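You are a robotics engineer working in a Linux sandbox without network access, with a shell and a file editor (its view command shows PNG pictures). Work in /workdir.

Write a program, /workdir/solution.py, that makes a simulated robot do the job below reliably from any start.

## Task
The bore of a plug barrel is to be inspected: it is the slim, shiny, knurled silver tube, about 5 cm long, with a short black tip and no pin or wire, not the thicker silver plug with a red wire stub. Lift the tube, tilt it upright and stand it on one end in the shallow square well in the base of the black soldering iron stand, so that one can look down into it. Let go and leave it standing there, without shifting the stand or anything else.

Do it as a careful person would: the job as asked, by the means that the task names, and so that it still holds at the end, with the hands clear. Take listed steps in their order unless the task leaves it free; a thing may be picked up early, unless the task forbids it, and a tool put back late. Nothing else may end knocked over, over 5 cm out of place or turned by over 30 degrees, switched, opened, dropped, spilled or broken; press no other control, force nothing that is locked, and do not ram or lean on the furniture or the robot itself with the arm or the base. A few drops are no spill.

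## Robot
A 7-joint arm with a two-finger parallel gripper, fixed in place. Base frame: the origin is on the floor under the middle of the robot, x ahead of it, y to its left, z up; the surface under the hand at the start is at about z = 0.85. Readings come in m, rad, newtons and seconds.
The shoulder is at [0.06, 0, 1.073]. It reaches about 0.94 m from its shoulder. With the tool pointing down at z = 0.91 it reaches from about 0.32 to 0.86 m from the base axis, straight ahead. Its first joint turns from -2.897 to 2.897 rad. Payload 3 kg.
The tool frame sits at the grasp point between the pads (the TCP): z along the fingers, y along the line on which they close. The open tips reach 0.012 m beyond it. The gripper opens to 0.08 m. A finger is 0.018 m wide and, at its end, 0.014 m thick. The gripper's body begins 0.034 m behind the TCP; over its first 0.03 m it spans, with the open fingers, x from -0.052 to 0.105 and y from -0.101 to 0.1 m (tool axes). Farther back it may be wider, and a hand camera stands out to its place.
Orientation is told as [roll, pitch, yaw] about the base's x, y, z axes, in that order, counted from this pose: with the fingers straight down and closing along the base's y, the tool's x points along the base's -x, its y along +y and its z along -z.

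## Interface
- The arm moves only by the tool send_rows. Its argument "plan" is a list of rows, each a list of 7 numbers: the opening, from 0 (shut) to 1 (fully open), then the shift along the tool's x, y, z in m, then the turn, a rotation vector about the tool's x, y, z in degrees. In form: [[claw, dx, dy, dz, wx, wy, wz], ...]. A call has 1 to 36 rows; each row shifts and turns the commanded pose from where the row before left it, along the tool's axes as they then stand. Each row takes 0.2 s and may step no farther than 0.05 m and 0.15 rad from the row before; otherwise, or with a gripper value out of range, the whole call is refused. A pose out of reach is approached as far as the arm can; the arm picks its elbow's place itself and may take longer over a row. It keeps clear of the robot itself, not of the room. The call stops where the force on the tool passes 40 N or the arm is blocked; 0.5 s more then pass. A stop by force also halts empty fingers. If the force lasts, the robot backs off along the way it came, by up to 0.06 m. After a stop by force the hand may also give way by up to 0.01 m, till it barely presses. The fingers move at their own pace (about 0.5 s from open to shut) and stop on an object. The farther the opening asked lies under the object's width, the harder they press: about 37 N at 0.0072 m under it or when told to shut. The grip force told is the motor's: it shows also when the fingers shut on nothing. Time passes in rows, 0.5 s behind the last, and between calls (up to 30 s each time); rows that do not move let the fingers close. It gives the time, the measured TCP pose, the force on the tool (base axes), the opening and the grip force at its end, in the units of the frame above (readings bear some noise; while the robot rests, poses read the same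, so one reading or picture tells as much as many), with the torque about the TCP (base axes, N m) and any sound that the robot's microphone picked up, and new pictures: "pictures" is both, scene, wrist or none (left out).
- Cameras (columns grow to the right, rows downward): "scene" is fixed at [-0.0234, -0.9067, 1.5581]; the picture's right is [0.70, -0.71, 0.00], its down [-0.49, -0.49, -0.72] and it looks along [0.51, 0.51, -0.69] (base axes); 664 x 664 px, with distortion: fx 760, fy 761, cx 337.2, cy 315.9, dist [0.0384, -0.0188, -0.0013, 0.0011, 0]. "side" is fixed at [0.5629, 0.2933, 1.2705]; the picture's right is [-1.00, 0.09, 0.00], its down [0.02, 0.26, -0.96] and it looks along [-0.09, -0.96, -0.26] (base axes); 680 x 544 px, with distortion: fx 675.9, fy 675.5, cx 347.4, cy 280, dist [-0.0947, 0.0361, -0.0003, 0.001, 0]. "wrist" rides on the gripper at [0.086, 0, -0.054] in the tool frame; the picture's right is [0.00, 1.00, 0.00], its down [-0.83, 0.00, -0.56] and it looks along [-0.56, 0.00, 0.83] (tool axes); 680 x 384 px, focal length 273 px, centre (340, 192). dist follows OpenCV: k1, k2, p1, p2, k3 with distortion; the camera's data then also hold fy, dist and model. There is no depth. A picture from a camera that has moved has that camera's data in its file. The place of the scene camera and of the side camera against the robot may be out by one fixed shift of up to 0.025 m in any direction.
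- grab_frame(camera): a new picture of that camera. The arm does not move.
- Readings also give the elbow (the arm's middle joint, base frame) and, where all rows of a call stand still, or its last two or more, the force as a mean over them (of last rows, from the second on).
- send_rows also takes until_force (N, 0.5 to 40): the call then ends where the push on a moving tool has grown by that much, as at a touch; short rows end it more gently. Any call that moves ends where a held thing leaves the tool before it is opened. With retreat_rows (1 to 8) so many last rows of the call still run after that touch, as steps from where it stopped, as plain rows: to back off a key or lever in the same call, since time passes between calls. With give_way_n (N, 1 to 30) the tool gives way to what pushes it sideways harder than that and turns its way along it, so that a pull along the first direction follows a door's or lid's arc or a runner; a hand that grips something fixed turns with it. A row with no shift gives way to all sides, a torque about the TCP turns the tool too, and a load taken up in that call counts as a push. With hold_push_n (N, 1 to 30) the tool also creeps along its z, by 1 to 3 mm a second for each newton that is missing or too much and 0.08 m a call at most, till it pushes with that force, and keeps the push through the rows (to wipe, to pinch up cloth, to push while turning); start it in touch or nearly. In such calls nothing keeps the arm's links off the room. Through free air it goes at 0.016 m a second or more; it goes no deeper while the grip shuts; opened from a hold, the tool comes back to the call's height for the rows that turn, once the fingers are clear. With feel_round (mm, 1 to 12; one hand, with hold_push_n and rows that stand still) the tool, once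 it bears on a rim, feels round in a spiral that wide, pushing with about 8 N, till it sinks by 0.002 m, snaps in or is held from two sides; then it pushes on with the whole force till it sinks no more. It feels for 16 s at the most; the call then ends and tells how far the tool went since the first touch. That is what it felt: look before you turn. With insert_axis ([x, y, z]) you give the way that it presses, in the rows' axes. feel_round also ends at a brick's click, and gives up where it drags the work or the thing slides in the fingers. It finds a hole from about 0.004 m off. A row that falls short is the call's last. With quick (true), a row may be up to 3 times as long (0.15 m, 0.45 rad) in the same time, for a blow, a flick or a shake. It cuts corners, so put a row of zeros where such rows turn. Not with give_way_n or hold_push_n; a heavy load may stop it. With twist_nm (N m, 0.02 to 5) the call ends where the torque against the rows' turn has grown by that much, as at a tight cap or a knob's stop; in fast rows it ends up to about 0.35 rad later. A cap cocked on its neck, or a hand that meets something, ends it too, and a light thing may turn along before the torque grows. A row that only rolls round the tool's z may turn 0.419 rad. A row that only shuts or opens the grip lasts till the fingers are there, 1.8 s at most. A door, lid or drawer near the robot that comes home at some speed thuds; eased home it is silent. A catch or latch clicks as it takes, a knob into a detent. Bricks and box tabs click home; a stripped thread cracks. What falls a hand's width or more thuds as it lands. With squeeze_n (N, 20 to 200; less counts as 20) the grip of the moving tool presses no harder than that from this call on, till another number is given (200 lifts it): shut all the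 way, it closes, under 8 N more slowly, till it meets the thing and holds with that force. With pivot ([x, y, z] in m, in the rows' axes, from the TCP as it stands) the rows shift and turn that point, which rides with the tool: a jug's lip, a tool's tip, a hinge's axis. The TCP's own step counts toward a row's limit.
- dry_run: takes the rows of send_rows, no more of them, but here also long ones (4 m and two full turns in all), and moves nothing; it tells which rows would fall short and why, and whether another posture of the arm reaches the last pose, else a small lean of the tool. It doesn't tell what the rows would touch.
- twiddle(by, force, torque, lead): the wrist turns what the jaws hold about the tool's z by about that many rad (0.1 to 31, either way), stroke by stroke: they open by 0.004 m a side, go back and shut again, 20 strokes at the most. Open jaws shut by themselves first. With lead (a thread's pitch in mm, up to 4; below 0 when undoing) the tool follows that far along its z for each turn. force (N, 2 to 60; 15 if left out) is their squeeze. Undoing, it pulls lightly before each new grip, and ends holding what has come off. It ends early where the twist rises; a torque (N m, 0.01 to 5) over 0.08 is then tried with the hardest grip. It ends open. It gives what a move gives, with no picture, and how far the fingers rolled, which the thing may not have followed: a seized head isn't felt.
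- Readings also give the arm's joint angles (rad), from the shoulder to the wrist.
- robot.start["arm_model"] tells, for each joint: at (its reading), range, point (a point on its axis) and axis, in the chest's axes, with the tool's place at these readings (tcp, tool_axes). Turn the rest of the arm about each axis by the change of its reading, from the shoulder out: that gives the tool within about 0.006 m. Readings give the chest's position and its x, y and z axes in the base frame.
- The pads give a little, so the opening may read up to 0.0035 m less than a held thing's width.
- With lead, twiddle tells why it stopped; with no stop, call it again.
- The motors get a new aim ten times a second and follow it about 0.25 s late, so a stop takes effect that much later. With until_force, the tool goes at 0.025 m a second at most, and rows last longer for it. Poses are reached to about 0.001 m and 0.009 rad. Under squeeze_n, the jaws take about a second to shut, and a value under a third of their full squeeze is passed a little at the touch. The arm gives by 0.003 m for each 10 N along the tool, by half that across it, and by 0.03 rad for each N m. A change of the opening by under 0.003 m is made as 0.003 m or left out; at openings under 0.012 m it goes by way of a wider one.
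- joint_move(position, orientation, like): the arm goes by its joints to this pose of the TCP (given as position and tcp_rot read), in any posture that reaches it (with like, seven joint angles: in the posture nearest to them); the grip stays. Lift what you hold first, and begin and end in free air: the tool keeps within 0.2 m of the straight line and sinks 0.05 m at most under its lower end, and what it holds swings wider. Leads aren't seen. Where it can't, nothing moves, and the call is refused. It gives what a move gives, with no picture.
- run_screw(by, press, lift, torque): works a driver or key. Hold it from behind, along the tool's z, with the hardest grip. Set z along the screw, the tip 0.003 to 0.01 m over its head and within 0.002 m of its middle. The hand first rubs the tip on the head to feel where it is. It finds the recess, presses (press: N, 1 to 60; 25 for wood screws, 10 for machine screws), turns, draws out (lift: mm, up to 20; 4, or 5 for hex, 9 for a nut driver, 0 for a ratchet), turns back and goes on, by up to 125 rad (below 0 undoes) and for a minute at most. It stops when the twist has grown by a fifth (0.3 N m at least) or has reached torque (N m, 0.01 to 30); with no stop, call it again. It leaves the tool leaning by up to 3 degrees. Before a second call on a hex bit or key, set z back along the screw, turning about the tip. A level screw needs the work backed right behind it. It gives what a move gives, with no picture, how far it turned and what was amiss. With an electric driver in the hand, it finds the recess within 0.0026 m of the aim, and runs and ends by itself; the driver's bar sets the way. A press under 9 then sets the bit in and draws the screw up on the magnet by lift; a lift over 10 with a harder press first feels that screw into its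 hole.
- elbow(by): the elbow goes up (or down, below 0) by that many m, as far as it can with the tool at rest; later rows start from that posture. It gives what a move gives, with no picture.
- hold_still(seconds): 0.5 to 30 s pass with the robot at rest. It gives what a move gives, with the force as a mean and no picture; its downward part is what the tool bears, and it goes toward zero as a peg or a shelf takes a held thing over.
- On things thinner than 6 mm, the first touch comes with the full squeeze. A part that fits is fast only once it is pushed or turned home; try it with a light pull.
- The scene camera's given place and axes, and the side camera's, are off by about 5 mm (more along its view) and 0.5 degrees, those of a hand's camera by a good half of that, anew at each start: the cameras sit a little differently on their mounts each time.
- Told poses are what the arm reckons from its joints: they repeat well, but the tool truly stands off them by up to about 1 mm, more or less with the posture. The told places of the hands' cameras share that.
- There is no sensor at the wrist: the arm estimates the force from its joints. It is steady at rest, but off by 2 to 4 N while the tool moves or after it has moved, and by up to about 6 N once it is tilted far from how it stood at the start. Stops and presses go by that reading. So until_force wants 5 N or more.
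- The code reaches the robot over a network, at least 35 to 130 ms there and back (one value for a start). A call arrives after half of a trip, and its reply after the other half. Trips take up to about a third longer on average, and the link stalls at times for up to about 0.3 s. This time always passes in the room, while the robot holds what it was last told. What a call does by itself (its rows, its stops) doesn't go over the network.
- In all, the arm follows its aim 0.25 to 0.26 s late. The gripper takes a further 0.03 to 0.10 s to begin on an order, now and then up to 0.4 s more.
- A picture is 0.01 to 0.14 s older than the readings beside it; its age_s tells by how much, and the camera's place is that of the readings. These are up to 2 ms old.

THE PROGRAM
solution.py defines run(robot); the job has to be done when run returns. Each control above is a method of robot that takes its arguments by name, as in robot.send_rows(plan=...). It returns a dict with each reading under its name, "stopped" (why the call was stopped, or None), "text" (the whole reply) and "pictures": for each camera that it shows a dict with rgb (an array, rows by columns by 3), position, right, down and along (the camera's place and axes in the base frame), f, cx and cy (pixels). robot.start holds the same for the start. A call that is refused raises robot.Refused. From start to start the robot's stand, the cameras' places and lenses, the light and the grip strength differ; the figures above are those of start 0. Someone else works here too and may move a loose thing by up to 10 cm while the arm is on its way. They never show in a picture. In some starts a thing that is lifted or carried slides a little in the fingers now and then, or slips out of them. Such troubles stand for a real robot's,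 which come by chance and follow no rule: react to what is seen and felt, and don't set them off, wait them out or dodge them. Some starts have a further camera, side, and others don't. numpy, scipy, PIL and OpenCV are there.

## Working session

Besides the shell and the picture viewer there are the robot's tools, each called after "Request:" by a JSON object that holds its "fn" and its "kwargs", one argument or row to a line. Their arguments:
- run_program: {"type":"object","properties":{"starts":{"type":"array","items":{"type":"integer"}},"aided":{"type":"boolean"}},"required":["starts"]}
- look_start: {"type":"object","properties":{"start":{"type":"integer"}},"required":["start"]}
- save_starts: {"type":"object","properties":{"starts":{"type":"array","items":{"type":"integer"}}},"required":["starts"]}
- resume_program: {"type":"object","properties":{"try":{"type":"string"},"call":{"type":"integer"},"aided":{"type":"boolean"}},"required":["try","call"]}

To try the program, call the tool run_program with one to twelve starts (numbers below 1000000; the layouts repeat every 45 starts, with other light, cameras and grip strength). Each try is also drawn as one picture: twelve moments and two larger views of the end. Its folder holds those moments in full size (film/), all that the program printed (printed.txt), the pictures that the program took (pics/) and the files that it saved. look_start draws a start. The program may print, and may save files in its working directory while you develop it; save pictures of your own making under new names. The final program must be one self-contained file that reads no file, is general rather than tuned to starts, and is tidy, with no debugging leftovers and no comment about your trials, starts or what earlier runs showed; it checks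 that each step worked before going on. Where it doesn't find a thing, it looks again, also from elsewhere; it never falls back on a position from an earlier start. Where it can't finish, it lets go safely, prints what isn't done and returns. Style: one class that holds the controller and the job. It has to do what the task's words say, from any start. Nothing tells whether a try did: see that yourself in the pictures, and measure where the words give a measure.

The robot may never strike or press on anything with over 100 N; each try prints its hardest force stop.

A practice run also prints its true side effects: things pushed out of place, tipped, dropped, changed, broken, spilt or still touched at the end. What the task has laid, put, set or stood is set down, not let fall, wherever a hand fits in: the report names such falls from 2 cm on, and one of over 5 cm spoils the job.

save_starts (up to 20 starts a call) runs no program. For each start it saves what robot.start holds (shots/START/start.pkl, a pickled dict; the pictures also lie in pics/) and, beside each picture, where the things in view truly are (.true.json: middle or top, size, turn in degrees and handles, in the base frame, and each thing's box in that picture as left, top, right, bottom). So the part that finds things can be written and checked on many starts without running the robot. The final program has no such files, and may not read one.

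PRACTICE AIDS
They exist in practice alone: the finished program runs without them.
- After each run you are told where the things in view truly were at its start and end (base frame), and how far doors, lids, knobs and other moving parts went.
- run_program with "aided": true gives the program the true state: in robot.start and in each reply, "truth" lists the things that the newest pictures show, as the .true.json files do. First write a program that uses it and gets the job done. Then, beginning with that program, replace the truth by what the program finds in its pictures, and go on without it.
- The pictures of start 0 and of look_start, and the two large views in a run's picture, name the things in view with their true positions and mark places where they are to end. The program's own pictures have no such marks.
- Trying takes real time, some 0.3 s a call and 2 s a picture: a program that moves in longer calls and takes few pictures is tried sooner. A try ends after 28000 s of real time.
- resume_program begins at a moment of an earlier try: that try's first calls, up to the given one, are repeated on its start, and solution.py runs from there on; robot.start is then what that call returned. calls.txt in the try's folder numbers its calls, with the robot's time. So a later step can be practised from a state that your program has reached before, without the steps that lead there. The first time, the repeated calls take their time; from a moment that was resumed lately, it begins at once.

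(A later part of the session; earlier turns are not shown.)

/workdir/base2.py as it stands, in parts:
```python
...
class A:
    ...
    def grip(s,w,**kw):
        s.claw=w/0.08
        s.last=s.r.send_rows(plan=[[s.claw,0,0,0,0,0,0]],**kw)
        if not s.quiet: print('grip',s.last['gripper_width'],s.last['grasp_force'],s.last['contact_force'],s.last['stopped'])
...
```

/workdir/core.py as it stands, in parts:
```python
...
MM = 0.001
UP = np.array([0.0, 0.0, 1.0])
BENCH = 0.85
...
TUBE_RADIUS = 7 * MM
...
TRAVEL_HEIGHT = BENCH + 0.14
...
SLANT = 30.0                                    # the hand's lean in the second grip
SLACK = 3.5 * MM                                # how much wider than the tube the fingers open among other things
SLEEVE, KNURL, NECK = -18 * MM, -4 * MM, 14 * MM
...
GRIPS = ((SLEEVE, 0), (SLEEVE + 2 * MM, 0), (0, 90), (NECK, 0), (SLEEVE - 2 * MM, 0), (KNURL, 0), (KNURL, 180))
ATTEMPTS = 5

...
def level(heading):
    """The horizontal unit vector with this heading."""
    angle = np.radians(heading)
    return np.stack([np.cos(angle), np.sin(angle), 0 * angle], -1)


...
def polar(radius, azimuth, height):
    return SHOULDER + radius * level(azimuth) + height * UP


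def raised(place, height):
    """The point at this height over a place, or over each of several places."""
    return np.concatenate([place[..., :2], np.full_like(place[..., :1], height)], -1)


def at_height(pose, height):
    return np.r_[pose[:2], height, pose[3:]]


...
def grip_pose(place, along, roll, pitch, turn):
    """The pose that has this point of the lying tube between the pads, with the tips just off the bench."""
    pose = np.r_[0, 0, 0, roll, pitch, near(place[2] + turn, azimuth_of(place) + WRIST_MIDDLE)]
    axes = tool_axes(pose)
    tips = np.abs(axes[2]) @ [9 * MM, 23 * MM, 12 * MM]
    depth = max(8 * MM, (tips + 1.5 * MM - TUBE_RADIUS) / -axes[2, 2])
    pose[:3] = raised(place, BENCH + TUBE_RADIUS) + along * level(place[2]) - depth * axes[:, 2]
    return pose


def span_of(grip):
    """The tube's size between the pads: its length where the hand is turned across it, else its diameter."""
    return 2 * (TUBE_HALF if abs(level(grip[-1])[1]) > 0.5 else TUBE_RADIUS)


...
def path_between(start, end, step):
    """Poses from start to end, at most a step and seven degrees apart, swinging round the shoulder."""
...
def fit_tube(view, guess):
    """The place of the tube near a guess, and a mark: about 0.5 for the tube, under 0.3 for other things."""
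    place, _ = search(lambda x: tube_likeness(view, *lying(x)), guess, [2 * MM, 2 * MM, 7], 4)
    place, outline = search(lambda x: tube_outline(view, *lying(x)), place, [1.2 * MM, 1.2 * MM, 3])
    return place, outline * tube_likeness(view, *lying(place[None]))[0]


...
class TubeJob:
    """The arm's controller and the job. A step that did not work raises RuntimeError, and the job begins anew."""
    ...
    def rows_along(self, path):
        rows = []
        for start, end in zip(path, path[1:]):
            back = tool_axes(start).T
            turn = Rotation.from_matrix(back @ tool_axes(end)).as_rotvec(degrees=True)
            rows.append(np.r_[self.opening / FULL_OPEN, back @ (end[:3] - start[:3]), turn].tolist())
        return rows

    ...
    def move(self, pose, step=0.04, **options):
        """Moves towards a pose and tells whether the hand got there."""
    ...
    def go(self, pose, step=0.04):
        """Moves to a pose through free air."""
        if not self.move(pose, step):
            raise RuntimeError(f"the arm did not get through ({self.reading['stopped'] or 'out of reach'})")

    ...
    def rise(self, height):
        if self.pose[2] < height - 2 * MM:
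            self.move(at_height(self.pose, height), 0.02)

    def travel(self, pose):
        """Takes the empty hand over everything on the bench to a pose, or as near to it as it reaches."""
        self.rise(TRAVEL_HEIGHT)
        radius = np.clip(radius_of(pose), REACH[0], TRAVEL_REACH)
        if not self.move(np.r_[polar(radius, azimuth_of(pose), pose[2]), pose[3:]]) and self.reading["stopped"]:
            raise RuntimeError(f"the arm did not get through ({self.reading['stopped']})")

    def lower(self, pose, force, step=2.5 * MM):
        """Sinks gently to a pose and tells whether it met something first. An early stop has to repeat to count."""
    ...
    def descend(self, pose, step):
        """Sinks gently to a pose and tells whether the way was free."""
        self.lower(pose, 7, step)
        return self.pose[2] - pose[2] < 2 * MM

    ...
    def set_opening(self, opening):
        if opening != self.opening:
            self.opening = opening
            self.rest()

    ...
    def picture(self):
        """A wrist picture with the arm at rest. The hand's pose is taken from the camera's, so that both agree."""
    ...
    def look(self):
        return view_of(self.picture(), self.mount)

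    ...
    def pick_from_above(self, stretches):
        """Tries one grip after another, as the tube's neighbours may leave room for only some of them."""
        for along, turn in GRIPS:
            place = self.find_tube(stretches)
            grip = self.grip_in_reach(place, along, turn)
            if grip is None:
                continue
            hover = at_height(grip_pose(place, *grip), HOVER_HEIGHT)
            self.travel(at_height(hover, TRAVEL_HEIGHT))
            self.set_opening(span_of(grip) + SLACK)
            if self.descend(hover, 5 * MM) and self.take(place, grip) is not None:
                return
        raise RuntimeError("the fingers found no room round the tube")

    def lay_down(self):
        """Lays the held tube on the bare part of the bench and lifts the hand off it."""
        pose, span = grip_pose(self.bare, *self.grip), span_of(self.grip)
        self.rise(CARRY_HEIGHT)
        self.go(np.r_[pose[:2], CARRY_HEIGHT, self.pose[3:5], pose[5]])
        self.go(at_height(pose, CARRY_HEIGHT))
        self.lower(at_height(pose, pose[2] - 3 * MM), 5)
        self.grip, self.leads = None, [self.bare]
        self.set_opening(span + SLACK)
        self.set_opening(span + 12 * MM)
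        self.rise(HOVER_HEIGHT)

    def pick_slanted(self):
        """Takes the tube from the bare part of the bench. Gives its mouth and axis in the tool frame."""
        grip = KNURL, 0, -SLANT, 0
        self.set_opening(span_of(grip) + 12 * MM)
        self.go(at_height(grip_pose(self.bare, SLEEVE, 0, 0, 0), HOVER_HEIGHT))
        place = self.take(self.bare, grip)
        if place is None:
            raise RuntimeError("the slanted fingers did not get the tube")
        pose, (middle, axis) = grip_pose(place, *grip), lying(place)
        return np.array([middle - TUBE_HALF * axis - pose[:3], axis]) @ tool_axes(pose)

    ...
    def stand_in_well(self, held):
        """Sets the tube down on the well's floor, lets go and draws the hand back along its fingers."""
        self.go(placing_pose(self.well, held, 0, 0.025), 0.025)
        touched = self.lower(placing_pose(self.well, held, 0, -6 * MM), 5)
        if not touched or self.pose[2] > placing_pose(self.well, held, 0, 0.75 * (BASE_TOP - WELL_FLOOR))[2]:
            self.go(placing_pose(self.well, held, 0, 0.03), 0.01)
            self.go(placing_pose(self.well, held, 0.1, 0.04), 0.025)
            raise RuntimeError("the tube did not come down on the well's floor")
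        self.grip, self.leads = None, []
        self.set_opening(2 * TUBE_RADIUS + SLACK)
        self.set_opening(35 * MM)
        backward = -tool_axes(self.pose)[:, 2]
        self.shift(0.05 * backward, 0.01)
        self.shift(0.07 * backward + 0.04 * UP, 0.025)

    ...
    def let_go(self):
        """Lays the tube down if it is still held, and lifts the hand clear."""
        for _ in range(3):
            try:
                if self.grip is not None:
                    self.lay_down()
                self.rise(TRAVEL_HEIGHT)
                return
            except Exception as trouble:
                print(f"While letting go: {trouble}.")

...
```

```bash
cd /workdir && cat runs/023_start3/log.txt
```

```text
hover | [-18.0, -0.8, 57.7] | 0.0158 | 0.2 | knurl [1, 0] y86.0 t90 | micro [-41, -18] y-135.0 t0 | thick [-31, 7] y-135.0 t0 | xlr p [-10, 34] y135.0 t6 | thick [-30, -38] y-135.0 t0
-19,0,9 True | [-18.7, -0.5, 9.5] | 0.0158 | -0.1
-20,0,9 False | [-19.9, -0.1, 29.3] | 0.0157 | 1.2
-21,0,9 False | [-20.2, -0.0, 29.2] | 0.0158 | -0.3 | micro [-42, -19] y-135.0 t0
-22,0,9 False | [-22.0, 0.1, 29.4] | 0.0158 | 0.8 | micro [-42, -18] y-135.0 t0
-23,0,9 False | [-23.4, 0.6, 29.2] | 0.0158 | 0.2 | micro [-42, -17] y-135.0 t0
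-19,-1,9 True | [-18.8, -0.4, 9.1] | 0.0158 | 0.5
-19,1,9 True | [-18.7, 1.3, 9.2] | 0.0158 | 1.0
-19,2,9 True | [-19.7, 1.5, 10.2] | 0.0158 | 0.6
-18,2,9 True | [-18.0, 2.6, 9.2] | 0.0158 | 0.2 | knurl [2, 0] y89.0 t90 | xlr p [-8, 36] y130.0 t18
-17,2,9 True | [-17.1, 3.2, 9.5] | 0.0158 | -0.5 | knurl [2, 0] y164.0 t90 | thick [-31, 8] y-134.0 t0 | xlr p [-8, 36] y130.0 t22
-16,2,9 True | [-15.8, 1.7, 8.9] | 0.0158 | -0.1 | knurl [2, 0] y163.0 t90 | xlr p [-8, 36] y130.0 t30
-15,2,9 True | [-15.1, 1.9, 9.7] | 0.0158 | 0.4 | knurl [2, 0] y94.0 t90 | xlr p [-7, 36] y127.0 t55
end | [-15.0, 2.0, 42.7] | 0.0158 | -0.2
```

```bash
cd /workdir && sed -n '1,10p;55,60p' runs/020_start4/log.txt | cut -c1-140; cat > tail_probe.py <<'E'


def run(robot):
    J = TubeJob(robot)
    print({k: robot.start[k] for k in robot.start if "joint" in k or "elbow" in k}, robot.start["text"][:600])
    pose = np.r_[polar(0.64, -51.6, BENCH + 0.19), 0, 0, -51.6]
    print(robot.dry_run(plan=J.rows_along(path_between(J.pose, pose, 0.04)))["text"])
    J.move(pose)
    print(J.reading["text"])
E
cat core.py tail_probe.py > solution.py
```

```text
1 t=4.2 travel<survey<find_stand p=[0.6267, -0.2983, 1.0402] r=[0.0, -0.1, -27.7] w=0.0799 F=[-0.1, 0.2, 1.4]  
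2 t=5.0 rest<picture<survey<find_stand p=[0.6268, -0.2978, 1.0406] r=[0.2, -0.2, -27.6] w=0.0799 F=[-0.3, 0.3, 1.0]  T[0.715, -0.452, 0.857]
3 t=6.9 travel<survey<find_stand p=[0.4559, -0.5015, 1.0415] r=[0.1, 0.2, -51.8] w=0.0799 F=[1.6, 1.5, -0.7]  
4 t=7.7 rest<picture<survey<find_stand p=[0.4558, -0.5016, 1.0415] r=[0.0, 0.2, -51.8] w=0.0799 F=[0.8, 1.1, 0.0]  T[0.715, -0.452, 0.857] t
5 t=9.7 travel<survey<find_stand p=[0.2171, -0.6202, 1.0408] r=[0.2, -0.3, -75.6] w=0.0799 F=[1.3, 2.1, 0.2]  
6 t=10.4 rest<picture<survey<find_stand p=[0.2171, -0.6204, 1.0404] r=[0.0, -0.3, -75.6] w=0.0799 F=[0.2, 1.4, -0.2]  T[0.715, -0.452, 0.857
7 t=12.4 travel<survey<find_stand p=[-0.0486, -0.6299, 1.0411] r=[0.1, -0.1, -99.7] w=0.0799 F=[1.3, 1.1, 0.7]  
8 t=13.2 rest<picture<survey<find_stand p=[-0.0484, -0.6299, 1.0412] r=[0.0, -0.1, -99.7] w=0.0799 F=[0.8, 1.2, 0.3]  T[0.715, -0.452, 0.857
9 t=19.5 travel<find_bare_place p=[0.3105, -0.3397, 1.0786] r=[-0.4, -0.1, -53.8] w=0.0799 F=[-0.6, 0.7, 0.9]  
10 t=20.3 rest<picture<look<find_bare_place p=[0.3102, -0.3401, 1.0788] r=[-0.3, -0.1, -53.8] w=0.0799 F=[-0.7, 1.0, 0.3]  T[0.715, -0.452, 
54 t=105.6 rise<lay_down<let_go p=[0.2718, -0.4054, 0.9146] r=[0.2, -29.9, -138.6] w=0.0256 F=[-1.5, 0.1, -1.9]  
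55 t=107.0 rise<let_go<_run_code p=[0.2725, -0.4063, 0.9894] r=[0.2, -29.9, -138.6] w=0.0256 F=[-0.4, -0.3, -1.4]  
56 t=111.8 travel<survey<find_stand p=[0.6256, -0.2992, 1.0398] r=[-0.1, 0.0, -27.6] w=0.0256 F=[0.5, 1.4, 0.1]  
57 t=112.9 rest<set_opening<survey<find_stand p=[0.6265, -0.2989, 1.0398] r=[0.0, -0.1, -27.7] w=0.0796 F=[-0.6, 1.2, 0.3]  
58 t=113.7 rest<picture<survey<find_stand p=[0.6265, -0.2989, 1.0398] r=[0.0, -0.1, -27.7] w=0.0796 F=[-0.6, 1.3, 0.3]  T[0.256, -0.42, 0.85
59 t=115.8 travel<survey<find_stand p=[0.5127, -0.4514, 1.0398] r=[-0.1, -0.1, -45.2] w=0.0796 F=[-0.4, 1.1, 0.5] OOR  
```

Request:
{"fn": "resume_program", "kwargs": {
  "try": "020_start4",
  "call": 61,
  "aided": true
}}

```text
start 4: the program ran to its end; ended at 116 s after 2 calls; force stops 0; side effects: xlr plug was pushed out of place; picture: runs/024_start4/film.png
truly, at the start (base frame, m): knurled plug barrel middle [0.715, -0.452, 0.857], turned 86.0 degrees; iron stand sponge well top [0.419, -0.667, 0.861], turned 167.0 degrees; new brass piezo disc middle [0.159, -0.555, 0.85], turned -135.0 degrees; brass tip cleaner middle [0.081, -0.661, 0.859], turned -135.0 degrees; tip cleaner tray middle [0.081, -0.661, 0.854], turned -135.0 degrees; spool of solder middle [0.05, -0.771, 0.864], turned -135.0 degrees; amplifier power key middle [0.164, -0.829, 0.895], slid to -0.0 (shut 0.0, open 0.001)
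truly, at the end (base frame, m): knurled plug barrel middle [0.254, -0.421, 0.857], turned 41.0 degrees; iron stand sponge well top [0.419, -0.667, 0.861], turned 167.0 degrees; clear plastic tub middle [0.49, -0.531, 0.879], turned -135.0 degrees; taped red lead middle [0.49, -0.53, 0.862], turned -135.0 degrees; small jack plug middle [0.442, -0.419, 0.855], turned -141.0 degrees; thick black insulation offcut middle [0.54, -0.491, 0.852], turned -135.0 degrees; white insulation offcut middle [0.542, -0.497, 0.852], turned -135.0 degrees; twin lead middle [0.554, -0.524, 0.852]; recorder record key middle [0.582, -0.443, 0.879], slid to -0.0 (shut 0.0, open 0.001); rubber band seam middle [0.552, -0.465, 0.851], turned -109.0 degrees; recorder gain minus key middle [0.576, -0.422, 0.879], slid to -0.0 (shut 0.0, open 0.001); string of hot glue middle [0.516, -0.589, 0.851], turned -135.0 degrees; thick black insulation offcut middle [0.561, -0.528, 0.852], turned -135.0 degrees; recorder power key middle [0.571, -0.407, 0.879], slid to -0.0 (shut 0.0, open 0.001); recorder gain plus key middle [0.586, -0.42, 0.879], slid to -0.0 (shut 0.0, open 0.001); recorder stop key middle [0.598, -0.44, 0.879], slid to -0.0 (shut 0.0, open 0.001)
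truly, parts that move: amplifier power key slides from 0 (shut) to 1 (open) mm: -0 at the start, -0 to -0 on the way, -0 at the end; recorder play key slides from 0 (shut) to 1 (open) mm: -0 at the start, -0 to -0 on the way, -0 at the end; recorder stop key slides from 0 (shut) to 1 (open) mm: -0 at the start, -0 to -0 on the way, -0 at the end; recorder erase key slides from 0 (shut) to 1 (open) mm: -0 at the start, -0 to -0 on the way, -0 at the end; recorder mark key slides from 0 (shut) to 1 (open) mm: -0 at the start, -0 to -0 on the way, -0 at the end; recorder record key slides from 0 (shut) to 1 (open) mm: -0 at the start, -0 to -0 on the way, -0 at the end; recorder power key slides from 0 (shut) to 1 (open) mm: -0 at the start, -0 to -0 on the way, -0 at the end; recorder file key slides from 0 (shut) to 1 (open) mm: -0 at the start, -0 to -0 on the way, -0 at the end
{'joint angles': [-1.442, 0.627, 1.18, 1.707, -0.609, 1.237, 0.374], 'elbow': [0.1629, -0.1991, 1.31], "joints allow a turn about the tool's z of": [1.92, -4.189]} time_s: 113.5
position: [0.6261, -0.2989, 1.039]
tcp_rot: [0.0, 0.005, -0.487]
contact_force: [-0.7, 0.9, 0.4]
mean force: [-0.56, 0.91, 0.46]
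moment: [-0.13, -0.21, 0.18]
gripper_width: 0.0796
grasp_force: 0.0
joint angles: [-1.442, 0.627, 1.18, 1.707, -0.609, 1.237, 0.374]
elbow: [0.1629, -0.1991, 1.31]
joints allow a turn about the tool's z of: [1.92, -4.189]
chest position: [-0.0001, -0.0001, 1.0731]
chest axes: [[1.0, 0.0, 0.0], [0.0, 1.0, 0.0], [0.0, 0.0, 1.0]]
every row is in reach
time_s: 115.6
position: [0.4586, -0.5019, 1.0397]
tcp_rot: [0.005, -0.001, -0.897]
contact_force: [-0.1, 1.7, -0.1]
moment: [-0.08, -0.15, 0.18]
gripper_width: 0.0796
grasp_force: 0.1
joint angles: [-1.824, 0.576, 1.117, 1.717, -0.546, 1.201, 0.335]
elbow: [0.081, -0.214, 1.3179]
joints allow a turn about the tool's z of: [1.92, -4.189]
chest position: [-0.0001, -0.0, 1.0731]
chest axes: [[1.0, 0.0, 0.0], [0.0, 1.0, 0.0], [0.0, 0.0, 1.0]]
```

```bash
cd /workdir && cat > tail_probe.py <<'E'


def run(robot):
    J = TubeJob(robot)
    f = open("log.txt", "w")
    def show(tag, r):
        print(tag, r["time_s"], r["position"], r["joint angles"], r["elbow"], r["stopped"], [l for l in r["text"].splitlines() if ":" not in l[:45] or "reach" in l], file=f, flush=True)
    show("start", robot.start)
    for az in (-51.6, -75.6, -99.6, -27.6):
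        J.travel(np.r_[polar(0.64, az, BENCH + 0.19), 0, 0, az])
        show(az, J.reading)
    show("elbow", robot.elbow(by=0.2))
    show("elbow", robot.elbow(by=0.2))
    for az in (-51.6, -75.6, -99.6):
        J.travel(np.r_[polar(0.64, az, BENCH + 0.19), 0, 0, az])
        show(az, J.reading)
E
cat core.py tail_probe.py > solution.py
```

```text
(no output)
```

Request:
{"fn": "resume_program", "kwargs": {
  "try": "020_start4",
  "call": 65,
  "aided": true
}}

```text
start 4: the program ran to its end; ended at 141 s after 9 calls; force stops 0; side effects: xlr plug was pushed out of place; picture: runs/025_start4/film.png
truly, at the start (base frame, m): knurled plug barrel middle [0.715, -0.452, 0.857], turned 86.0 degrees; iron stand sponge well top [0.419, -0.667, 0.861], turned 167.0 degrees; new brass piezo disc middle [0.159, -0.555, 0.85], turned -135.0 degrees; brass tip cleaner middle [0.081, -0.661, 0.859], turned -135.0 degrees; tip cleaner tray middle [0.081, -0.661, 0.854], turned -135.0 degrees; spool of solder middle [0.05, -0.771, 0.864], turned -135.0 degrees; amplifier power key middle [0.164, -0.829, 0.895], slid to -0.0 (shut 0.0, open 0.001)
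truly, at the end (base frame, m): knurled plug barrel middle [0.254, -0.421, 0.857], turned 41.0 degrees; iron stand sponge well top [0.419, -0.667, 0.861], turned 167.0 degrees; brass tip cleaner middle [0.081, -0.661, 0.859], turned -135.0 degrees; tip cleaner tray middle [0.081, -0.661, 0.854], turned -135.0 degrees; spool of solder middle [0.05, -0.771, 0.864], turned -135.0 degrees; new brass piezo disc middle [0.159, -0.555, 0.85], turned -135.0 degrees; amplifier power key middle [0.164, -0.829, 0.895], slid to -0.0 (shut 0.0, open 0.001); glue gun trigger middle [-0.019, -0.924, 0.865], turned to -0.0 degrees (shut 0.0, open 24.0); amplifier gain knob middle [0.184, -0.851, 0.903], turned to 0.0 degrees (shut 0.0, open 270.0); hot glue gun middle [-0.011, -0.927, 0.865], turned 126.0 degrees; test amplifier middle [0.166, -0.873, 0.873], turned -135.0 degrees; top drawer middle [-0.056, -0.68, 0.616], slid to 0.0 (shut 0.0, open 0.395)
truly, parts that move: amplifier power key slides from 0 (shut) to 1 (open) mm: -0 at the start, -0 to -0 on the way, -0 at the end; recorder erase key slides from 0 (shut) to 1 (open) mm: -0 at the start, -0 to -0 on the way, -0 at the end; recorder mark key slides from 0 (shut) to 1 (open) mm: -0 at the start, -0 to -0 on the way, -0 at the end; pliers arm turns from 0 (shut) to 30 (open) degrees: -0 at the start, -0 to -0 on the way, -0 at the end; recorder file key slides from 0 (shut) to 1 (open) mm: -0 at the start, -0 to -0 on the way, -0 at the end; recorder power key slides from 0 (shut) to 1 (open) mm: -0 at the start, -0 to -0 on the way, -0 at the end; recorder gain plus key slides from 0 (shut) to 1 (open) mm: -0 at the start, -0 to -0 on the way, -0 at the end; recorder record key slides from 0 (shut) to 1 (open) mm: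 -0 at the start, -0 to -0 on the way, -0 at the end
```

```bash
cd /workdir && cat runs/025_start4/log.txt
```

```text
start 121.1 [0.1431, -0.6362, 1.0397] [-2.272, 0.503, 0.986, 1.716, -0.447, 1.175, 0.271] [-0.0111, -0.1911, 1.328] None []
-51.6 123.4 [0.4577, -0.5024, 1.0391] [-1.806, 0.564, 1.098, 1.716, -0.546, 1.203, 0.339] [0.084, -0.212, 1.3199] None []
-75.6 125.6 [0.2193, -0.6201, 1.0404] [-2.176, 0.508, 1.018, 1.726, -0.471, 1.175, 0.298] [0.0093, -0.1971, 1.3279] None []
-99.6 127.5 [-0.0465, -0.6309, 1.0415] [-2.517, 0.449, 0.906, 1.733, -0.382, 1.147, 0.239] [-0.0502, -0.16, 1.336] None []
-27.6 132.3 [0.6286, -0.2986, 1.0387] [-1.435, 0.637, 1.182, 1.7, -0.627, 1.243, 0.384] [0.1652, -0.2011, 1.3079] None []
elbow 133.9 [0.6286, -0.2981, 1.039] [-0.997, 0.367, 0.586, 1.73, -0.225, 1.117, 0.145] [0.195, -0.1241, 1.344] None ['out of reach, approached as far as the arm can: row 1']
elbow 134.8 [0.6285, -0.2983, 1.0386] [-0.998, 0.367, 0.588, 1.73, -0.227, 1.117, 0.147] [0.195, -0.1238, 1.3431] None ['out of reach, approached as far as the arm can: row 1']
-51.6 136.7 [0.4584, -0.5033, 1.04] [-1.222, 0.328, 0.361, 1.733, -0.127, 1.105, 0.082] [0.147, -0.1549, 1.3469] None []
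-75.6 138.7 [0.2202, -0.6219, 1.0409] [-1.482, 0.312, 0.182, 1.737, -0.058, 1.096, 0.042] [0.0901, -0.1719, 1.349] None []
-99.6 140.7 [-0.0454, -0.6331, 1.0403] [-1.73, 0.307, -0.009, 1.737, 0.007, 1.098, -0.003] [0.0321, -0.172, 1.349] None []
```

```bash
cd /workdir && cp core.py core_v2.py && python - <<'E'
s=open('core.py').read()
def rep(a,b):
    global s
    assert s.count(a)==1,(a,s.count(a))
    s=s.replace(a,b)
old=s[s.index("SLACK = 3.5"):s.index("ATTEMPTS = 5")]
rep(old,'''SNUG, LOOSE, WIDE = 2 * MM, 3.5 * MM, 12 * MM   # how much wider than the tube the fingers open
SLEEVE, KNURL, NECK = -19 * MM, -4 * MM, 14 * MM
# The grips from above, in the order of trying: the point along the tube, the hand's turn and the fingers' slack.
GRIPS = ((SLEEVE, 0, SNUG), (SLEEVE + 2 * MM, 0, SNUG), (0, 90, LOOSE), (NECK, 0, LOOSE), (SLEEVE, 0, LOOSE),
         (KNURL, 0, LOOSE), (KNURL, 180, LOOSE))
''')
rep("depth = max(8 * MM,","depth = max(9 * MM,")
rep("for along, turn in GRIPS:","for along, turn, slack in GRIPS:")
rep("self.set_opening(span_of(grip) + SLACK)","self.set_opening(span_of(grip) + slack)")
rep("self.set_opening(span + SLACK)","self.set_opening(span + LOOSE)")
rep("self.set_opening(span + 12 * MM)","self.set_opening(span + WIDE)")
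rep("self.set_opening(span_of(grip) + 12 * MM)","self.set_opening(span_of(grip) + WIDE)")
rep("2 * TUBE_RADIUS + SLACK","2 * TUBE_RADIUS + LOOSE")
rep('''        """Lays the tube down if it is still held, and lifts the hand clear."""''','''        """Lays the tube down if it is still held, lifts the hand clear and brings the elbow back up."""''')
rep('''                self.rise(TRAVEL_HEIGHT)
                return
''','''                self.rise(TRAVEL_HEIGHT)
                self.robot.elbow(by=0.2)
                return
''')
open('core.py','w').write(s)
print(max(len(l) for l in s.splitlines()), 'SLACK' in s)
E
cat > tail_nb.py <<'E'


_take = TubeJob.take


def _nb(self, c):
    return {t["name"][:5]: (np.array(t["centre"]), t.get("yaw"), t.get("tilt")) for t in self.reading["truth"][::-1]
            if any(k in t["name"] for k in ("xlr", "capsule", "black insul")) and np.linalg.norm(t["centre"][:2] - c[:2]) < (0.036 if "insul" in t["name"] else 0.06)}


def _take2(self, expected, grip):
    if grip[2] == -SLANT:
        return _take(self, expected, grip)
    self.picture()
    before = _nb(self, expected)
    place = _take(self, expected, grip)
    w = self.reading["gripper_width"]
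    self.picture()
    after = _nb(self, expected)
    print("TAKE", round(grip[0] * 1e3), place is not None, w, *[f"{k}: {np.linalg.norm(after[k][0] - v[0]) * 1e3:.0f}mm {after[k][1] - v[1]:.0f} {after[k][2] - v[2]}" if k in after else k + "?" for k, v in before.items()], sep=" | ")
    return place


TubeJob.take = _take2
E
(cat core.py tail_log.py tail_nb.py; echo 'GRIPS = ((-22.5 * MM, 0, SNUG),) + GRIPS') > solution.py
```

```text
120 False
```

Request:
{"fn": "run_program", "kwargs": {
  "starts": [4,200,5],
  "aided": true
}}

```text
start 4: the program ran to its end; ended at 112 s after 65 calls; force stops 0; side effects: none; picture: runs/026_start4/film.png
truly, at the start (base frame, m): knurled plug barrel middle [0.715, -0.452, 0.857], turned 86.0 degrees; iron stand sponge well top [0.419, -0.667, 0.861], turned 167.0 degrees; new brass piezo disc middle [0.159, -0.555, 0.85], turned -135.0 degrees; brass tip cleaner middle [0.081, -0.661, 0.859], turned -135.0 degrees; tip cleaner tray middle [0.081, -0.661, 0.854], turned -135.0 degrees; spool of solder middle [0.05, -0.771, 0.864], turned -135.0 degrees; amplifier power key middle [0.164, -0.829, 0.895], slid to -0.0 (shut 0.0, open 0.001)
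truly, at the end (base frame, m): knurled plug barrel middle [0.418, -0.667, 0.885], turned -14.0 degrees; iron stand sponge well top [0.419, -0.667, 0.861], turned 167.0 degrees; soldering iron cord middle [0.381, -0.609, 0.856]; soldering iron stand middle [0.461, -0.677, 0.906], turned 167.0 degrees; new brass piezo disc middle [0.159, -0.555, 0.85], turned -135.0 degrees; clear plastic tub middle [0.49, -0.531, 0.879], turned -135.0 degrees; jack plug of the blue cable middle [0.408, -0.812, 0.857], turned -157.0 degrees; taped red lead middle [0.49, -0.53, 0.862], turned -135.0 degrees; string of hot glue middle [0.516, -0.589, 0.851], turned -135.0 degrees; amplifier gain knob middle [0.184, -0.851, 0.903], turned to 0.0 degrees (shut 0.0, open 270.0); brass tip cleaner middle [0.081, -0.661, 0.859], turned -135.0 degrees; tip cleaner tray middle [0.081, -0.661, 0.854], turned -135.0 degrees; blue microphone cable middle [0.537, -0.699, 0.854]; small jack plug middle [0.442, -0.419, 0.855], turned -141.0 degrees; test amplifier middle [0.166, -0.873, 0.873], turned -135.0 degrees; taped splice middle [0.574, -0.603, 0.853], turned -135.0 degrees
truly, parts that move: amplifier power key slides from 0 (shut) to 1 (open) mm: -0 at the start, -0 to -0 on the way, -0 at the end; recorder erase key slides from 0 (shut) to 1 (open) mm: -0 at the start, -0 to -0 on the way, -0 at the end; recorder mark key slides from 0 (shut) to 1 (open) mm: -0 at the start, -0 to -0 on the way, -0 at the end; pliers arm turns from 0 (shut) to 30 (open) degrees: -0 at the start, -0 to -0 on the way, -0 at the end; recorder file key slides from 0 (shut) to 1 (open) mm: -0 at the start, -0 to -0 on the way, -0 at the end; recorder power key slides from 0 (shut) to 1 (open) mm: -0 at the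 start, -0 to -0 on the way, -0 at the end; recorder gain plus key slides from 0 (shut) to 1 (open) mm: -0 at the start, -0 to -0 on the way, -0 at the end; recorder record key slides from 0 (shut) to 1 (open) mm: -0 at the start, -0 to -0 on the way, -0 at the end
TAKE | -22 | False | 0.0158 | xlr p: 0mm 0 0 | thick: 0mm 0 0 | micro: 0mm 0 0
TAKE | -19 | True | 0.0108 | thick: 2mm 6 0 | xlr p: 1mm 0 0 | micro: 0mm 0 0
Done: the tube stands upright in the well.

start 200: the program ran to its end; ended at 109 s after 65 calls; force stops 0; side effects: none; picture: runs/026_start200/film.png
truly, at the start (base frame, m): knurled plug barrel middle [0.679, -0.487, 0.857], turned 86.0 degrees; iron stand sponge well top [0.384, -0.703, 0.861], turned 167.0 degrees; usb plug middle [0.495, -0.324, 0.854], turned 7.0 degrees; mini usb plug middle [0.454, -0.401, 0.854], turned -61.0 degrees; small jack plug middle [0.406, -0.454, 0.855], turned -141.0 degrees; small clear bag middle [0.531, -0.384, 0.85], its own corners [[0.541, -0.328, 0.85], [0.475, -0.397, 0.85], [0.52, -0.44, 0.85], [0.586, -0.37, 0.85]], 100% lying open; usb lead middle [0.569, -0.342, 0.853]; recorder power key middle [0.536, -0.442, 0.879], slid to -0.0 (shut 0.0, open 0.001); recorder file key middle [0.548, -0.439, 0.879], slid to -0.0 (shut 0.0, open 0.001); recorder mark key middle [0.559, -0.437, 0.879], slid to -0.0 (shut 0.0, open 0.001); recorder gain minus key middle [0.54, -0.457, 0.879], slid to -0.0 (shut 0.0, open 0.001); pliers arm middle [0.612, -0.275, 0.854], turned to -0.0 degrees (shut 0.0, open 30.0); recorder erase key middle [0.571, -0.434, 0.88], slid to -0.0 (shut 0.0, open 0.001); recorder gain plus key middle [0.551, -0.455, 0.879], slid to -0.0 (shut 0.0, open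 0.001); pocket audio recorder middle [0.555, -0.441, 0.866], turned 13.0 degrees; usb lead end middle [0.536, -0.443, 0.854]
truly, at the end (base frame, m): knurled plug barrel middle [0.383, -0.702, 0.885], turned -13.0 degrees; iron stand sponge well top [0.384, -0.703, 0.861], turned 167.0 degrees; soldering iron cord middle [0.345, -0.645, 0.856]; soldering iron stand middle [0.425, -0.712, 0.906], turned 167.0 degrees; new brass piezo disc middle [0.124, -0.59, 0.85], turned -135.0 degrees; clear plastic tub middle [0.454, -0.567, 0.879], turned -135.0 degrees; jack plug of the blue cable middle [0.373, -0.847, 0.857], turned -157.0 degrees; taped red lead middle [0.455, -0.565, 0.862], turned -135.0 degrees; string of hot glue middle [0.481, -0.625, 0.851], turned -135.0 degrees; amplifier gain knob middle [0.149, -0.887, 0.903], turned to 0.0 degrees (shut 0.0, open 270.0); brass tip cleaner middle [0.046, -0.696, 0.859], turned -135.0 degrees; tip cleaner tray middle [0.046, -0.696, 0.854], turned -135.0 degrees; blue microphone cable middle [0.502, -0.735, 0.854]; test amplifier middle [0.131, -0.909, 0.873], turned -135.0 degrees; small jack plug middle [0.406, -0.454, 0.855], turned -141.0 degrees; taped splice middle [0.539, -0.639, 0.853], turned -135.0 degrees
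truly, parts that move: recorder power key slides from 0 (shut) to 1 (open) mm: -0 at the start, -0 to -0 on the way, -0 at the end; recorder file key slides from 0 (shut) to 1 (open) mm: -0 at the start, -0 to -0 on the way, -0 at the end; recorder mark key slides from 0 (shut) to 1 (open) mm: -0 at the start, -0 to -0 on the way, -0 at the end; recorder gain minus key slides from 0 (shut) to 1 (open) mm: -0 at the start, -0 to -0 on the way, -0 at the end; pliers arm turns from 0 (shut) to 30 (open) degrees: -0 at the start, -0 to -0 on the way, -0 at the end; recorder erase key slides from 0 (shut) to 1 (open) mm: -0 at the start, -0 to -0 on the way, -0 at the end; recorder gain plus key slides from 0 (shut) to 1 (open) mm: -0 at the start, -0 to -0 on the way, -0 at the end; sprung tester contact slides from 0 (shut) to 3 (open) mm: -0 at the start, -0 to -0 on the way, -0 at the end
TAKE | -22 | False | 0.0158 | xlr p: 0mm 0 0 | thick: 0mm 0 0 | micro: 0mm 0 0
TAKE | -19 | True | 0.011 | xlr p: 1mm 1 0 | thick: 2mm 4 0 | micro: 0mm 0 0
Done: the tube stands upright in the well.

start 5: the program ran to its end; ended at 110 s after 65 calls; force stops 0; side effects: none; picture: runs/026_start5/film.png
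truly, at the start (base frame, m): knurled plug barrel middle [0.825, 0.136, 0.857], turned 131.0 degrees; iron stand sponge well top [0.768, -0.226, 0.861], turned -148.0 degrees; usb plug middle [0.579, 0.121, 0.854], turned 52.0 degrees; pliers arm middle [0.627, 0.238, 0.854], turned to -0.0 degrees (shut 0.0, open 30.0); usb lead middle [0.644, 0.16, 0.853]; long-nose pliers middle [0.651, 0.254, 0.854], turned -90.0 degrees; soldering iron middle [0.661, 0.235, 0.871], turned 137.0 degrees; small clear bag middle [0.647, 0.103, 0.85], its own corners [[0.615, 0.151, 0.85], [0.617, 0.055, 0.85], [0.679, 0.056, 0.85], [0.676, 0.152, 0.85]], 100% lying open; mini usb plug middle [0.605, 0.037, 0.854], turned -16.0 degrees; recorder file key middle [0.698, 0.076, 0.879], slid to -0.0 (shut 0.0, open 0.001); recorder power key middle [0.692, 0.066, 0.879], slid to -0.0 (shut 0.0, open 0.001); recorder mark key middle [0.704, 0.087, 0.879], slid to -0.0 (shut 0.0, open 0.001); recorder erase key middle [0.711, 0.097, 0.88], slid to -0.0 (shut 0.0, open 0.001); ferrite bead middle [0.707, 0.152, 0.858], turned -49.0 degrees; recorder gain plus key middle [0.711, 0.068, 0.879], slid to -0.0 (shut 0.0, open 0.001); recorder gain minus key middle [0.706, 0.058, 0.879], slid to -0.0 (shut 0.0, open 0.001)
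truly, at the end (base frame, m): knurled plug barrel middle [0.768, -0.226, 0.885], turned 31.0 degrees; iron stand sponge well top [0.768, -0.226, 0.861], turned -148.0 degrees; soldering iron cord middle [0.7, -0.212, 0.856]; soldering iron stand middle [0.804, -0.203, 0.906], turned -148.0 degrees; new brass piezo disc middle [0.505, -0.33, 0.85], turned -90.0 degrees; clear plastic tub middle [0.722, -0.08, 0.879], turned -90.0 degrees; jack plug of the blue cable middle [0.862, -0.336, 0.857], turned -112.0 degrees; taped red lead middle [0.721, -0.079, 0.862], turned -90.0 degrees; amplifier power key middle [0.702, -0.521, 0.895], slid to -0.0 (shut 0.0, open 0.001); string of hot glue middle [0.781, -0.102, 0.851], turned -90.0 degrees; amplifier gain knob middle [0.732, -0.522, 0.903], turned to 0.0 degrees (shut 0.0, open 270.0); brass tip cleaner middle [0.525, -0.46, 0.859], turned -90.0 degrees; tip cleaner tray middle [0.525, -0.46, 0.854], turned -90.0 degrees; blue microphone cable middle [0.874, -0.165, 0.854]; small jack plug middle [0.608, -0.034, 0.855], turned -97.0 degrees; test amplifier middle [0.735, -0.55, 0.873], turned -90.0 degrees
truly, parts that move: pliers arm turns from 0 (shut) to 30 (open) degrees: -0 at the start, -0 to -0 on the way, -0 at the end; recorder file key slides from 0 (shut) to 1 (open) mm: -0 at the start, -0 to -0 on the way, -0 at the end; recorder power key slides from 0 (shut) to 1 (open) mm: -0 at the start, -0 to -0 on the way, -0 at the end; recorder mark key slides from 0 (shut) to 1 (open) mm: -0 at the start, -0 to -0 on the way, -0 at the end; recorder erase key slides from 0 (shut) to 1 (open) mm: -0 at the start, -0 to -0 on the way, -0 at the end; recorder gain plus key slides from 0 (shut) to 1 (open)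 mm: -0 at the start, -0 to -0 on the way, -0 at the end; recorder gain minus key slides from 0 (shut) to 1 (open) mm: -0 at the start, -0 to -0 on the way, -0 at the end; recorder play key slides from 0 (shut) to 1 (open) mm: -0 at the start, -0 to -0 on the way, -0 at the end
TAKE | -22 | False | 0.0156 | xlr p: 0mm 0 0 | thick: 0mm 0 0 | micro: 1mm 0 0
TAKE | -19 | True | 0.0109 | xlr p: 1mm 1 0 | thick: 4mm 9 0 | micro: 0mm 0 0
Done: the tube stands upright in the well.
```

```bash
cd /workdir && cat > tail_probe.py <<E


def run(robot):
    J = TubeJob(robot)
    J.mount = np.array($(cat mount3.txt))
    J.opening = 0.0175
    J.set_opening(0.022)
    J.set_opening(0.016)
    f = open("log.txt", "w")
    place, _ = fit_tube(J.look(), np.r_[0.644, -0.522, -9.9])
    A = np.array([level(place[2]), level(place[2] + 90), UP])
    c = raised(place, 0.857)
    last = {}
    def show(tag):
        J.picture()
        r = J.reading
        out = []
        for t in r["truth"]:
            if any(k in t["name"] for k in ("xlr", "capsule", "barrel", "black insul")) and np.linalg.norm((t["centre"] - c)[:2]) < 0.047:
                s = f"{t['name'][:5]} {np.round(A @ (t['centre'] - c) * 1e3).astype(int).tolist()} y{t.get('yaw')} t{t.get('tilt')}"
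                if s not in last: out.append(s)
                last[s] = 1
        print(tag, np.round(A @ (J.pose[:3] - c) * 1e3, 1).tolist(), r["gripper_width"], r["contact_force"][2], *out, sep=" | ", file=f, flush=True)
    show("hover")
    for h in (14, 13, 12, 11, 10, 9):
        pose = np.r_[c + np.array([-18.5, 0, h]) * MM @ A, 0, 0, place[2]]
        J.go(at_height(pose, 0.9))
        J.picture()
        ok = J.descend(pose, 2.5 * MM)
        show(f"{h} {ok}")
        J.set_opening(0)
        show(" shut")
        J.rise(0.9)
        show(" up")
        J.lower(at_height(pose, pose[2] - 3 * MM), 5)
        J.set_opening(0.016)
        J.rise(0.9)
        show(" back")
E
cat core.py tail_probe.py > solution.py
```

```text
(no output)
```

Request:
{"fn": "resume_program", "kwargs": {
  "try": "020_start3",
  "call": 19,
  "aided": true
}}

```text
start 3: the program ran to its end; ended at 135 s after 81 calls; force stops 0; side effects: none; picture: runs/027_start3/film.png
truly, at the start (base frame, m): knurled plug barrel middle [0.644, -0.522, 0.857], turned 86.0 degrees; iron stand sponge well top [0.348, -0.738, 0.861], turned 167.0 degrees; small jack plug middle [0.371, -0.489, 0.855], turned -142.0 degrees; mini usb plug middle [0.419, -0.437, 0.854], turned -61.0 degrees; usb plug middle [0.459, -0.36, 0.854], turned 7.0 degrees; recorder power key middle [0.501, -0.477, 0.879], slid to -0.0 (shut 0.0, open 0.001); new brass piezo disc middle [0.088, -0.626, 0.85], turned -135.0 degrees; clear plastic tub middle [0.419, -0.602, 0.879], turned -135.0 degrees; recorder gain minus key middle [0.505, -0.493, 0.879], slid to -0.0 (shut 0.0, open 0.001); recorder file key middle [0.512, -0.475, 0.879], slid to -0.0 (shut 0.0, open 0.001); small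 clear bag middle [0.495, -0.419, 0.85], its own corners [[0.506, -0.363, 0.85], [0.44, -0.433, 0.85], [0.485, -0.476, 0.85], [0.551, -0.406, 0.85]], 100% lying open
truly, at the end (base frame, m): knurled plug barrel middle [0.638, -0.582, 0.857], turned 80.0 degrees; iron stand sponge well top [0.348, -0.738, 0.861], turned 167.0 degrees; microphone capsule middle [0.599, -0.532, 0.863], turned -134.0 degrees; xlr plug middle [0.64, -0.486, 0.858], turned 136.0 degrees; thick black insulation offcut middle [0.615, -0.492, 0.852], turned -119.0 degrees; thick black insulation offcut middle [0.607, -0.554, 0.852], turned -135.0 degrees; thick black insulation offcut middle [0.586, -0.575, 0.852], turned -135.0 degrees; recorder play key middle [0.542, -0.507, 0.88], slid to -0.0 (shut 0.0, open 0.001); round contact microphone middle [0.638, -0.598, 0.854], turned -69.0 degrees; red insulation offcut middle [0.614, -0.602, 0.851], turned -135.0 degrees; cross-head screwdriver middle [0.754, -0.491, 0.861], turned -2.0 degrees; recorder stop key middle [0.527, -0.51, 0.879], slid to -0.0 (shut 0.0, open 0.001); red insulation offcut middle [0.658, -0.603, 0.851], turned -135.0 degrees; recorder erase key middle [0.536, -0.469, 0.88], slid to -0.0 (shut 0.0, open 0.001); bare jack plug middle [0.555, -0.449, 0.855], turned -90.0 degrees; oval contact microphone middle [0.616, -0.62, 0.854], turned -49.0 degrees
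truly, parts that move: recorder power key slides from 0 (shut) to 1 (open) mm: -0 at the start, -0 to -0 on the way, -0 at the end; recorder gain minus key slides from 0 (shut) to 1 (open) mm: -0 at the start, -0 to -0 on the way, -0 at the end; recorder file key slides from 0 (shut) to 1 (open) mm: -0 at the start, -0 to -0 on the way, -0 at the end; recorder play key slides from 0 (shut) to 1 (open) mm: -0 at the start, -0 to -0 on the way, -0 at the end; recorder stop key slides from 0 (shut) to 1 (open) mm: -0 at the start, -0 to -0 on the way, -0 at the end; recorder erase key slides from 0 (shut) to 1 (open) mm: -0 at the start, -0 to -0 on the way, -0 at the end; recorder mark key slides from 0 (shut) to 1 (open) mm: -0 at the start, -0 to -0 on the way, -0 at the end
```

```bash
cd /workdir && cat runs/027_start3/log.txt
```

```text
hover | [-18.1, -0.8, 57.8] | 0.0158 | 0.2 | knurl [0, 0, 0] y86.0 t90 | micro [-41, -18, 6] y-135.0 t0 | thick [-31, 7, -5] y-135.0 t0 | xlr p [-10, 34, 1] y135.0 t6
14 True | [-18.2, 0.7, 14.1] | 0.0158 | -0.2
 shut | [-17.9, -1.0, 17.8] | 0.0 | 5.8 | knurl [1, -5, 0] y76.0 t88 | xlr p [-10, 35, 1] y136.0 t6
 up | [-18.2, 0.1, 38.9] | 0.0 | 0.8 | knurl [1, -4, 0] y79.0 t90
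 back | [-18.4, -0.2, 42.1] | 0.016 | -1.1 | knurl [2, -15, 0] y79.0 t90
13 False | [-18.7, 0.5, 17.8] | 0.0158 | 1.7 | knurl [2, -18, 1] y83.0 t86
 shut | [-18.8, 0.8, 17.8] | 0.0 | 2.4 | knurl [2, -13, 0] y80.0 t89
 up | [-18.3, 0.5, 41.6] | 0.0 | 0.0 | knurl [2, -8, 0] y80.0 t90
 back | [-18.9, 0.4, 42.3] | 0.016 | -0.2 | knurl [3, -21, 0] y80.0 t90
12 False | [-17.9, -0.3, 17.7] | 0.0162 | 2.8 | knurl [4, -18, 0] y80.0 t90
 shut | [-18.0, -0.3, 17.9] | 0.0 | 3.0 | knurl [3, -10, 0] y80.0 t89
 up | [-18.1, -0.1, 41.9] | 0.0 | 0.9 | knurl [4, -14, 0] y80.0 t90
 back | [-18.2, 0.5, 42.3] | 0.016 | -0.6
11 True | [-19.0, -0.4, 10.7] | 0.016 | 0.4
 shut | [-18.9, -0.5, 10.7] | 0.0 | 0.4
 up | [-18.5, -0.2, 43.2] | 0.0 | 0.1
 back | [-18.6, -0.1, 43.6] | 0.016 | 0.2
10 True | [-18.1, 0.1, 9.2] | 0.016 | 0.5
 shut | [-18.1, 0.1, 9.2] | 0.0 | 0.5
 up | [-18.2, -0.0, 43.4] | 0.0 | 0.4
 back | [-18.5, -0.4, 43.0] | 0.016 | -0.5 | thick [-31, 15, -5] y-135.0 t0
9 True | [-19.8, 0.3, 10.2] | 0.016 | 0.7
 shut | [-19.8, 0.3, 10.2] | 0.0 | 0.7 | micro [-42, -18, 6] y-134.0 t0
 up | [-19.6, 0.2, 42.0] | 0.0 | 1.0
 back | [-17.9, 0.7, 43.1] | 0.016 | 0.8 | thick [-34, 24, -5] y-119.0 t0
```

```bash
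cd /workdir && grep -h "take<.*pick_from" runs/026_start*/log.txt | grep -E "set_opening" | cut -c1-150; sed -i 's/for h in (14, 13, 12, 11, 10, 9)/for h in (10.5, 11.5, 12.5, 13)/' tail_probe.py; cat core.py tail_probe.py > solution.py
```

```text
(no output)
```

Request:
{"fn": "resume_program", "kwargs": {
  "try": "020_start3",
  "call": 19,
  "aided": true
}}

```text
start 3: the program ran to its end; ended at 102 s after 54 calls; force stops 0; side effects: none; picture: runs/028_start3/film.png
truly, at the start (base frame, m): knurled plug barrel middle [0.644, -0.522, 0.857], turned 86.0 degrees; iron stand sponge well top [0.348, -0.738, 0.861], turned 167.0 degrees; small jack plug middle [0.371, -0.489, 0.855], turned -142.0 degrees; mini usb plug middle [0.419, -0.437, 0.854], turned -61.0 degrees; usb plug middle [0.459, -0.36, 0.854], turned 7.0 degrees; recorder power key middle [0.501, -0.477, 0.879], slid to -0.0 (shut 0.0, open 0.001); new brass piezo disc middle [0.088, -0.626, 0.85], turned -135.0 degrees; clear plastic tub middle [0.419, -0.602, 0.879], turned -135.0 degrees; recorder gain minus key middle [0.505, -0.493, 0.879], slid to -0.0 (shut 0.0, open 0.001); recorder file key middle [0.512, -0.475, 0.879], slid to -0.0 (shut 0.0, open 0.001); small clear bag middle [0.495, -0.419, 0.85], its own corners [[0.506, -0.363, 0.85], [0.44, -0.433, 0.85], [0.485, -0.476, 0.85], [0.551, -0.406, 0.85]], 100% lying open
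truly, at the end (base frame, m): knurled plug barrel middle [0.647, -0.523, 0.857], turned 170.0 degrees; iron stand sponge well top [0.348, -0.738, 0.861], turned 167.0 degrees; microphone capsule middle [0.6, -0.532, 0.863], turned -135.0 degrees; thick black insulation offcut middle [0.614, -0.51, 0.852], turned -135.0 degrees; xlr plug middle [0.641, -0.485, 0.858], turned 133.0 degrees; thick black insulation offcut middle [0.607, -0.554, 0.852], turned -135.0 degrees; thick black insulation offcut middle [0.586, -0.575, 0.852], turned -135.0 degrees; recorder play key middle [0.542, -0.507, 0.88], slid to -0.0 (shut 0.0, open 0.001); round contact microphone middle [0.638, -0.598, 0.854], turned -69.0 degrees; red insulation offcut middle [0.614, -0.602, 0.851], turned -135.0 degrees; cross-head screwdriver middle [0.754, -0.491, 0.861], turned -3.0 degrees; recorder stop key middle [0.527, -0.51, 0.879], slid to -0.0 (shut 0.0, open 0.001); recorder erase key middle [0.536, -0.469, 0.88], slid to -0.0 (shut 0.0, open 0.001); bare jack plug middle [0.555, -0.449, 0.855], turned -90.0 degrees; oval contact microphone middle [0.616, -0.62, 0.854], turned -49.0 degrees; recorder mark key middle [0.524, -0.472, 0.879], slid to -0.0 (shut 0.0, open 0.001)
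truly, parts that move: recorder power key slides from 0 (shut) to 1 (open) mm: -0 at the start, -0 to -0 on the way, -0 at the end; recorder gain minus key slides from 0 (shut) to 1 (open) mm: -0 at the start, -0 to -0 on the way, -0 at the end; recorder file key slides from 0 (shut) to 1 (open) mm: -0 at the start, -0 to -0 on the way, -0 at the end; recorder play key slides from 0 (shut) to 1 (open) mm: -0 at the start, -0 to -0 on the way, -0 at the end; recorder stop key slides from 0 (shut) to 1 (open) mm: -0 at the start, -0 to -0 on the way, -0 at the end; recorder erase key slides from 0 (shut) to 1 (open) mm: -0 at the start, -0 to -0 on the way, -0 at the end; recorder mark key slides from 0 (shut) to 1 (open) mm: -0 at the start, -0 to -0 on the way, -0 at the end
```

```bash
cd /workdir && cat runs/028_start3/log.txt
```

```text
hover | [-18.1, -0.8, 57.8] | 0.0158 | 0.2 | knurl [0, 0, 0] y86.0 t90 | micro [-41, -18, 6] y-135.0 t0 | thick [-31, 7, -5] y-135.0 t0 | xlr p [-10, 34, 1] y135.0 t6
10.5 True | [-18.3, 0.6, 10.1] | 0.0158 | 0.1
 shut | [-18.3, 0.2, 10.5] | 0.011 | 0.9 | knurl [0, 0, 0] y99.0 t90 | xlr p [-10, 34, 1] y136.0 t6
 up | [-18.5, 0.4, 42.2] | 0.011 | 0.5 | knurl [0, 0, 32] y62.0 t90 | xlr p [-10, 35, 1] y136.0 t6
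 back | [-18.1, 0.3, 42.9] | 0.016 | -0.6 | knurl [2, -1, 0] y170.0 t90 | xlr p [-9, 36, 1] y133.0 t6
11.5 True | [-18.8, -0.2, 11.7] | 0.016 | -0.2
 shut | [-18.8, -0.2, 11.6] | 0.011 | -0.2 | knurl [2, -1, 0] y177.0 t90
 up | [-18.6, -0.1, 42.9] | 0.011 | -0.2 | knurl [2, -1, 31] y178.0 t90
 back | [-18.2, 0.1, 42.5] | 0.016 | -0.6 | knurl [2, -1, 0] y169.0 t90
12.5 True | [-19.1, -0.3, 12.3] | 0.016 | 0.3
 shut | [-19.2, -0.2, 12.3] | 0.011 | 0.3 | knurl [2, -1, 0] y-173.0 t90
 up | [-19.2, -0.1, 43.1] | 0.011 | -0.7 | knurl [2, -1, 31] y-173.0 t90
 back | [-18.2, -0.4, 43.2] | 0.016 | -0.3 | knurl [3, 0, 0] y170.0 t90
13 True | [-18.5, -0.2, 12.9] | 0.016 | 0.4
 shut | [-18.5, -0.1, 12.8] | 0.011 | 0.5 | knurl [3, 0, 0] y134.0 t90
 up | [-18.5, 0.2, 43.0] | 0.011 | 0.1 | knurl [3, 0, 30] y134.0 t90
 back | [-18.6, 0.4, 42.8] | 0.016 | -0.2 | knurl [4, 0, 0] y170.0 t90
```

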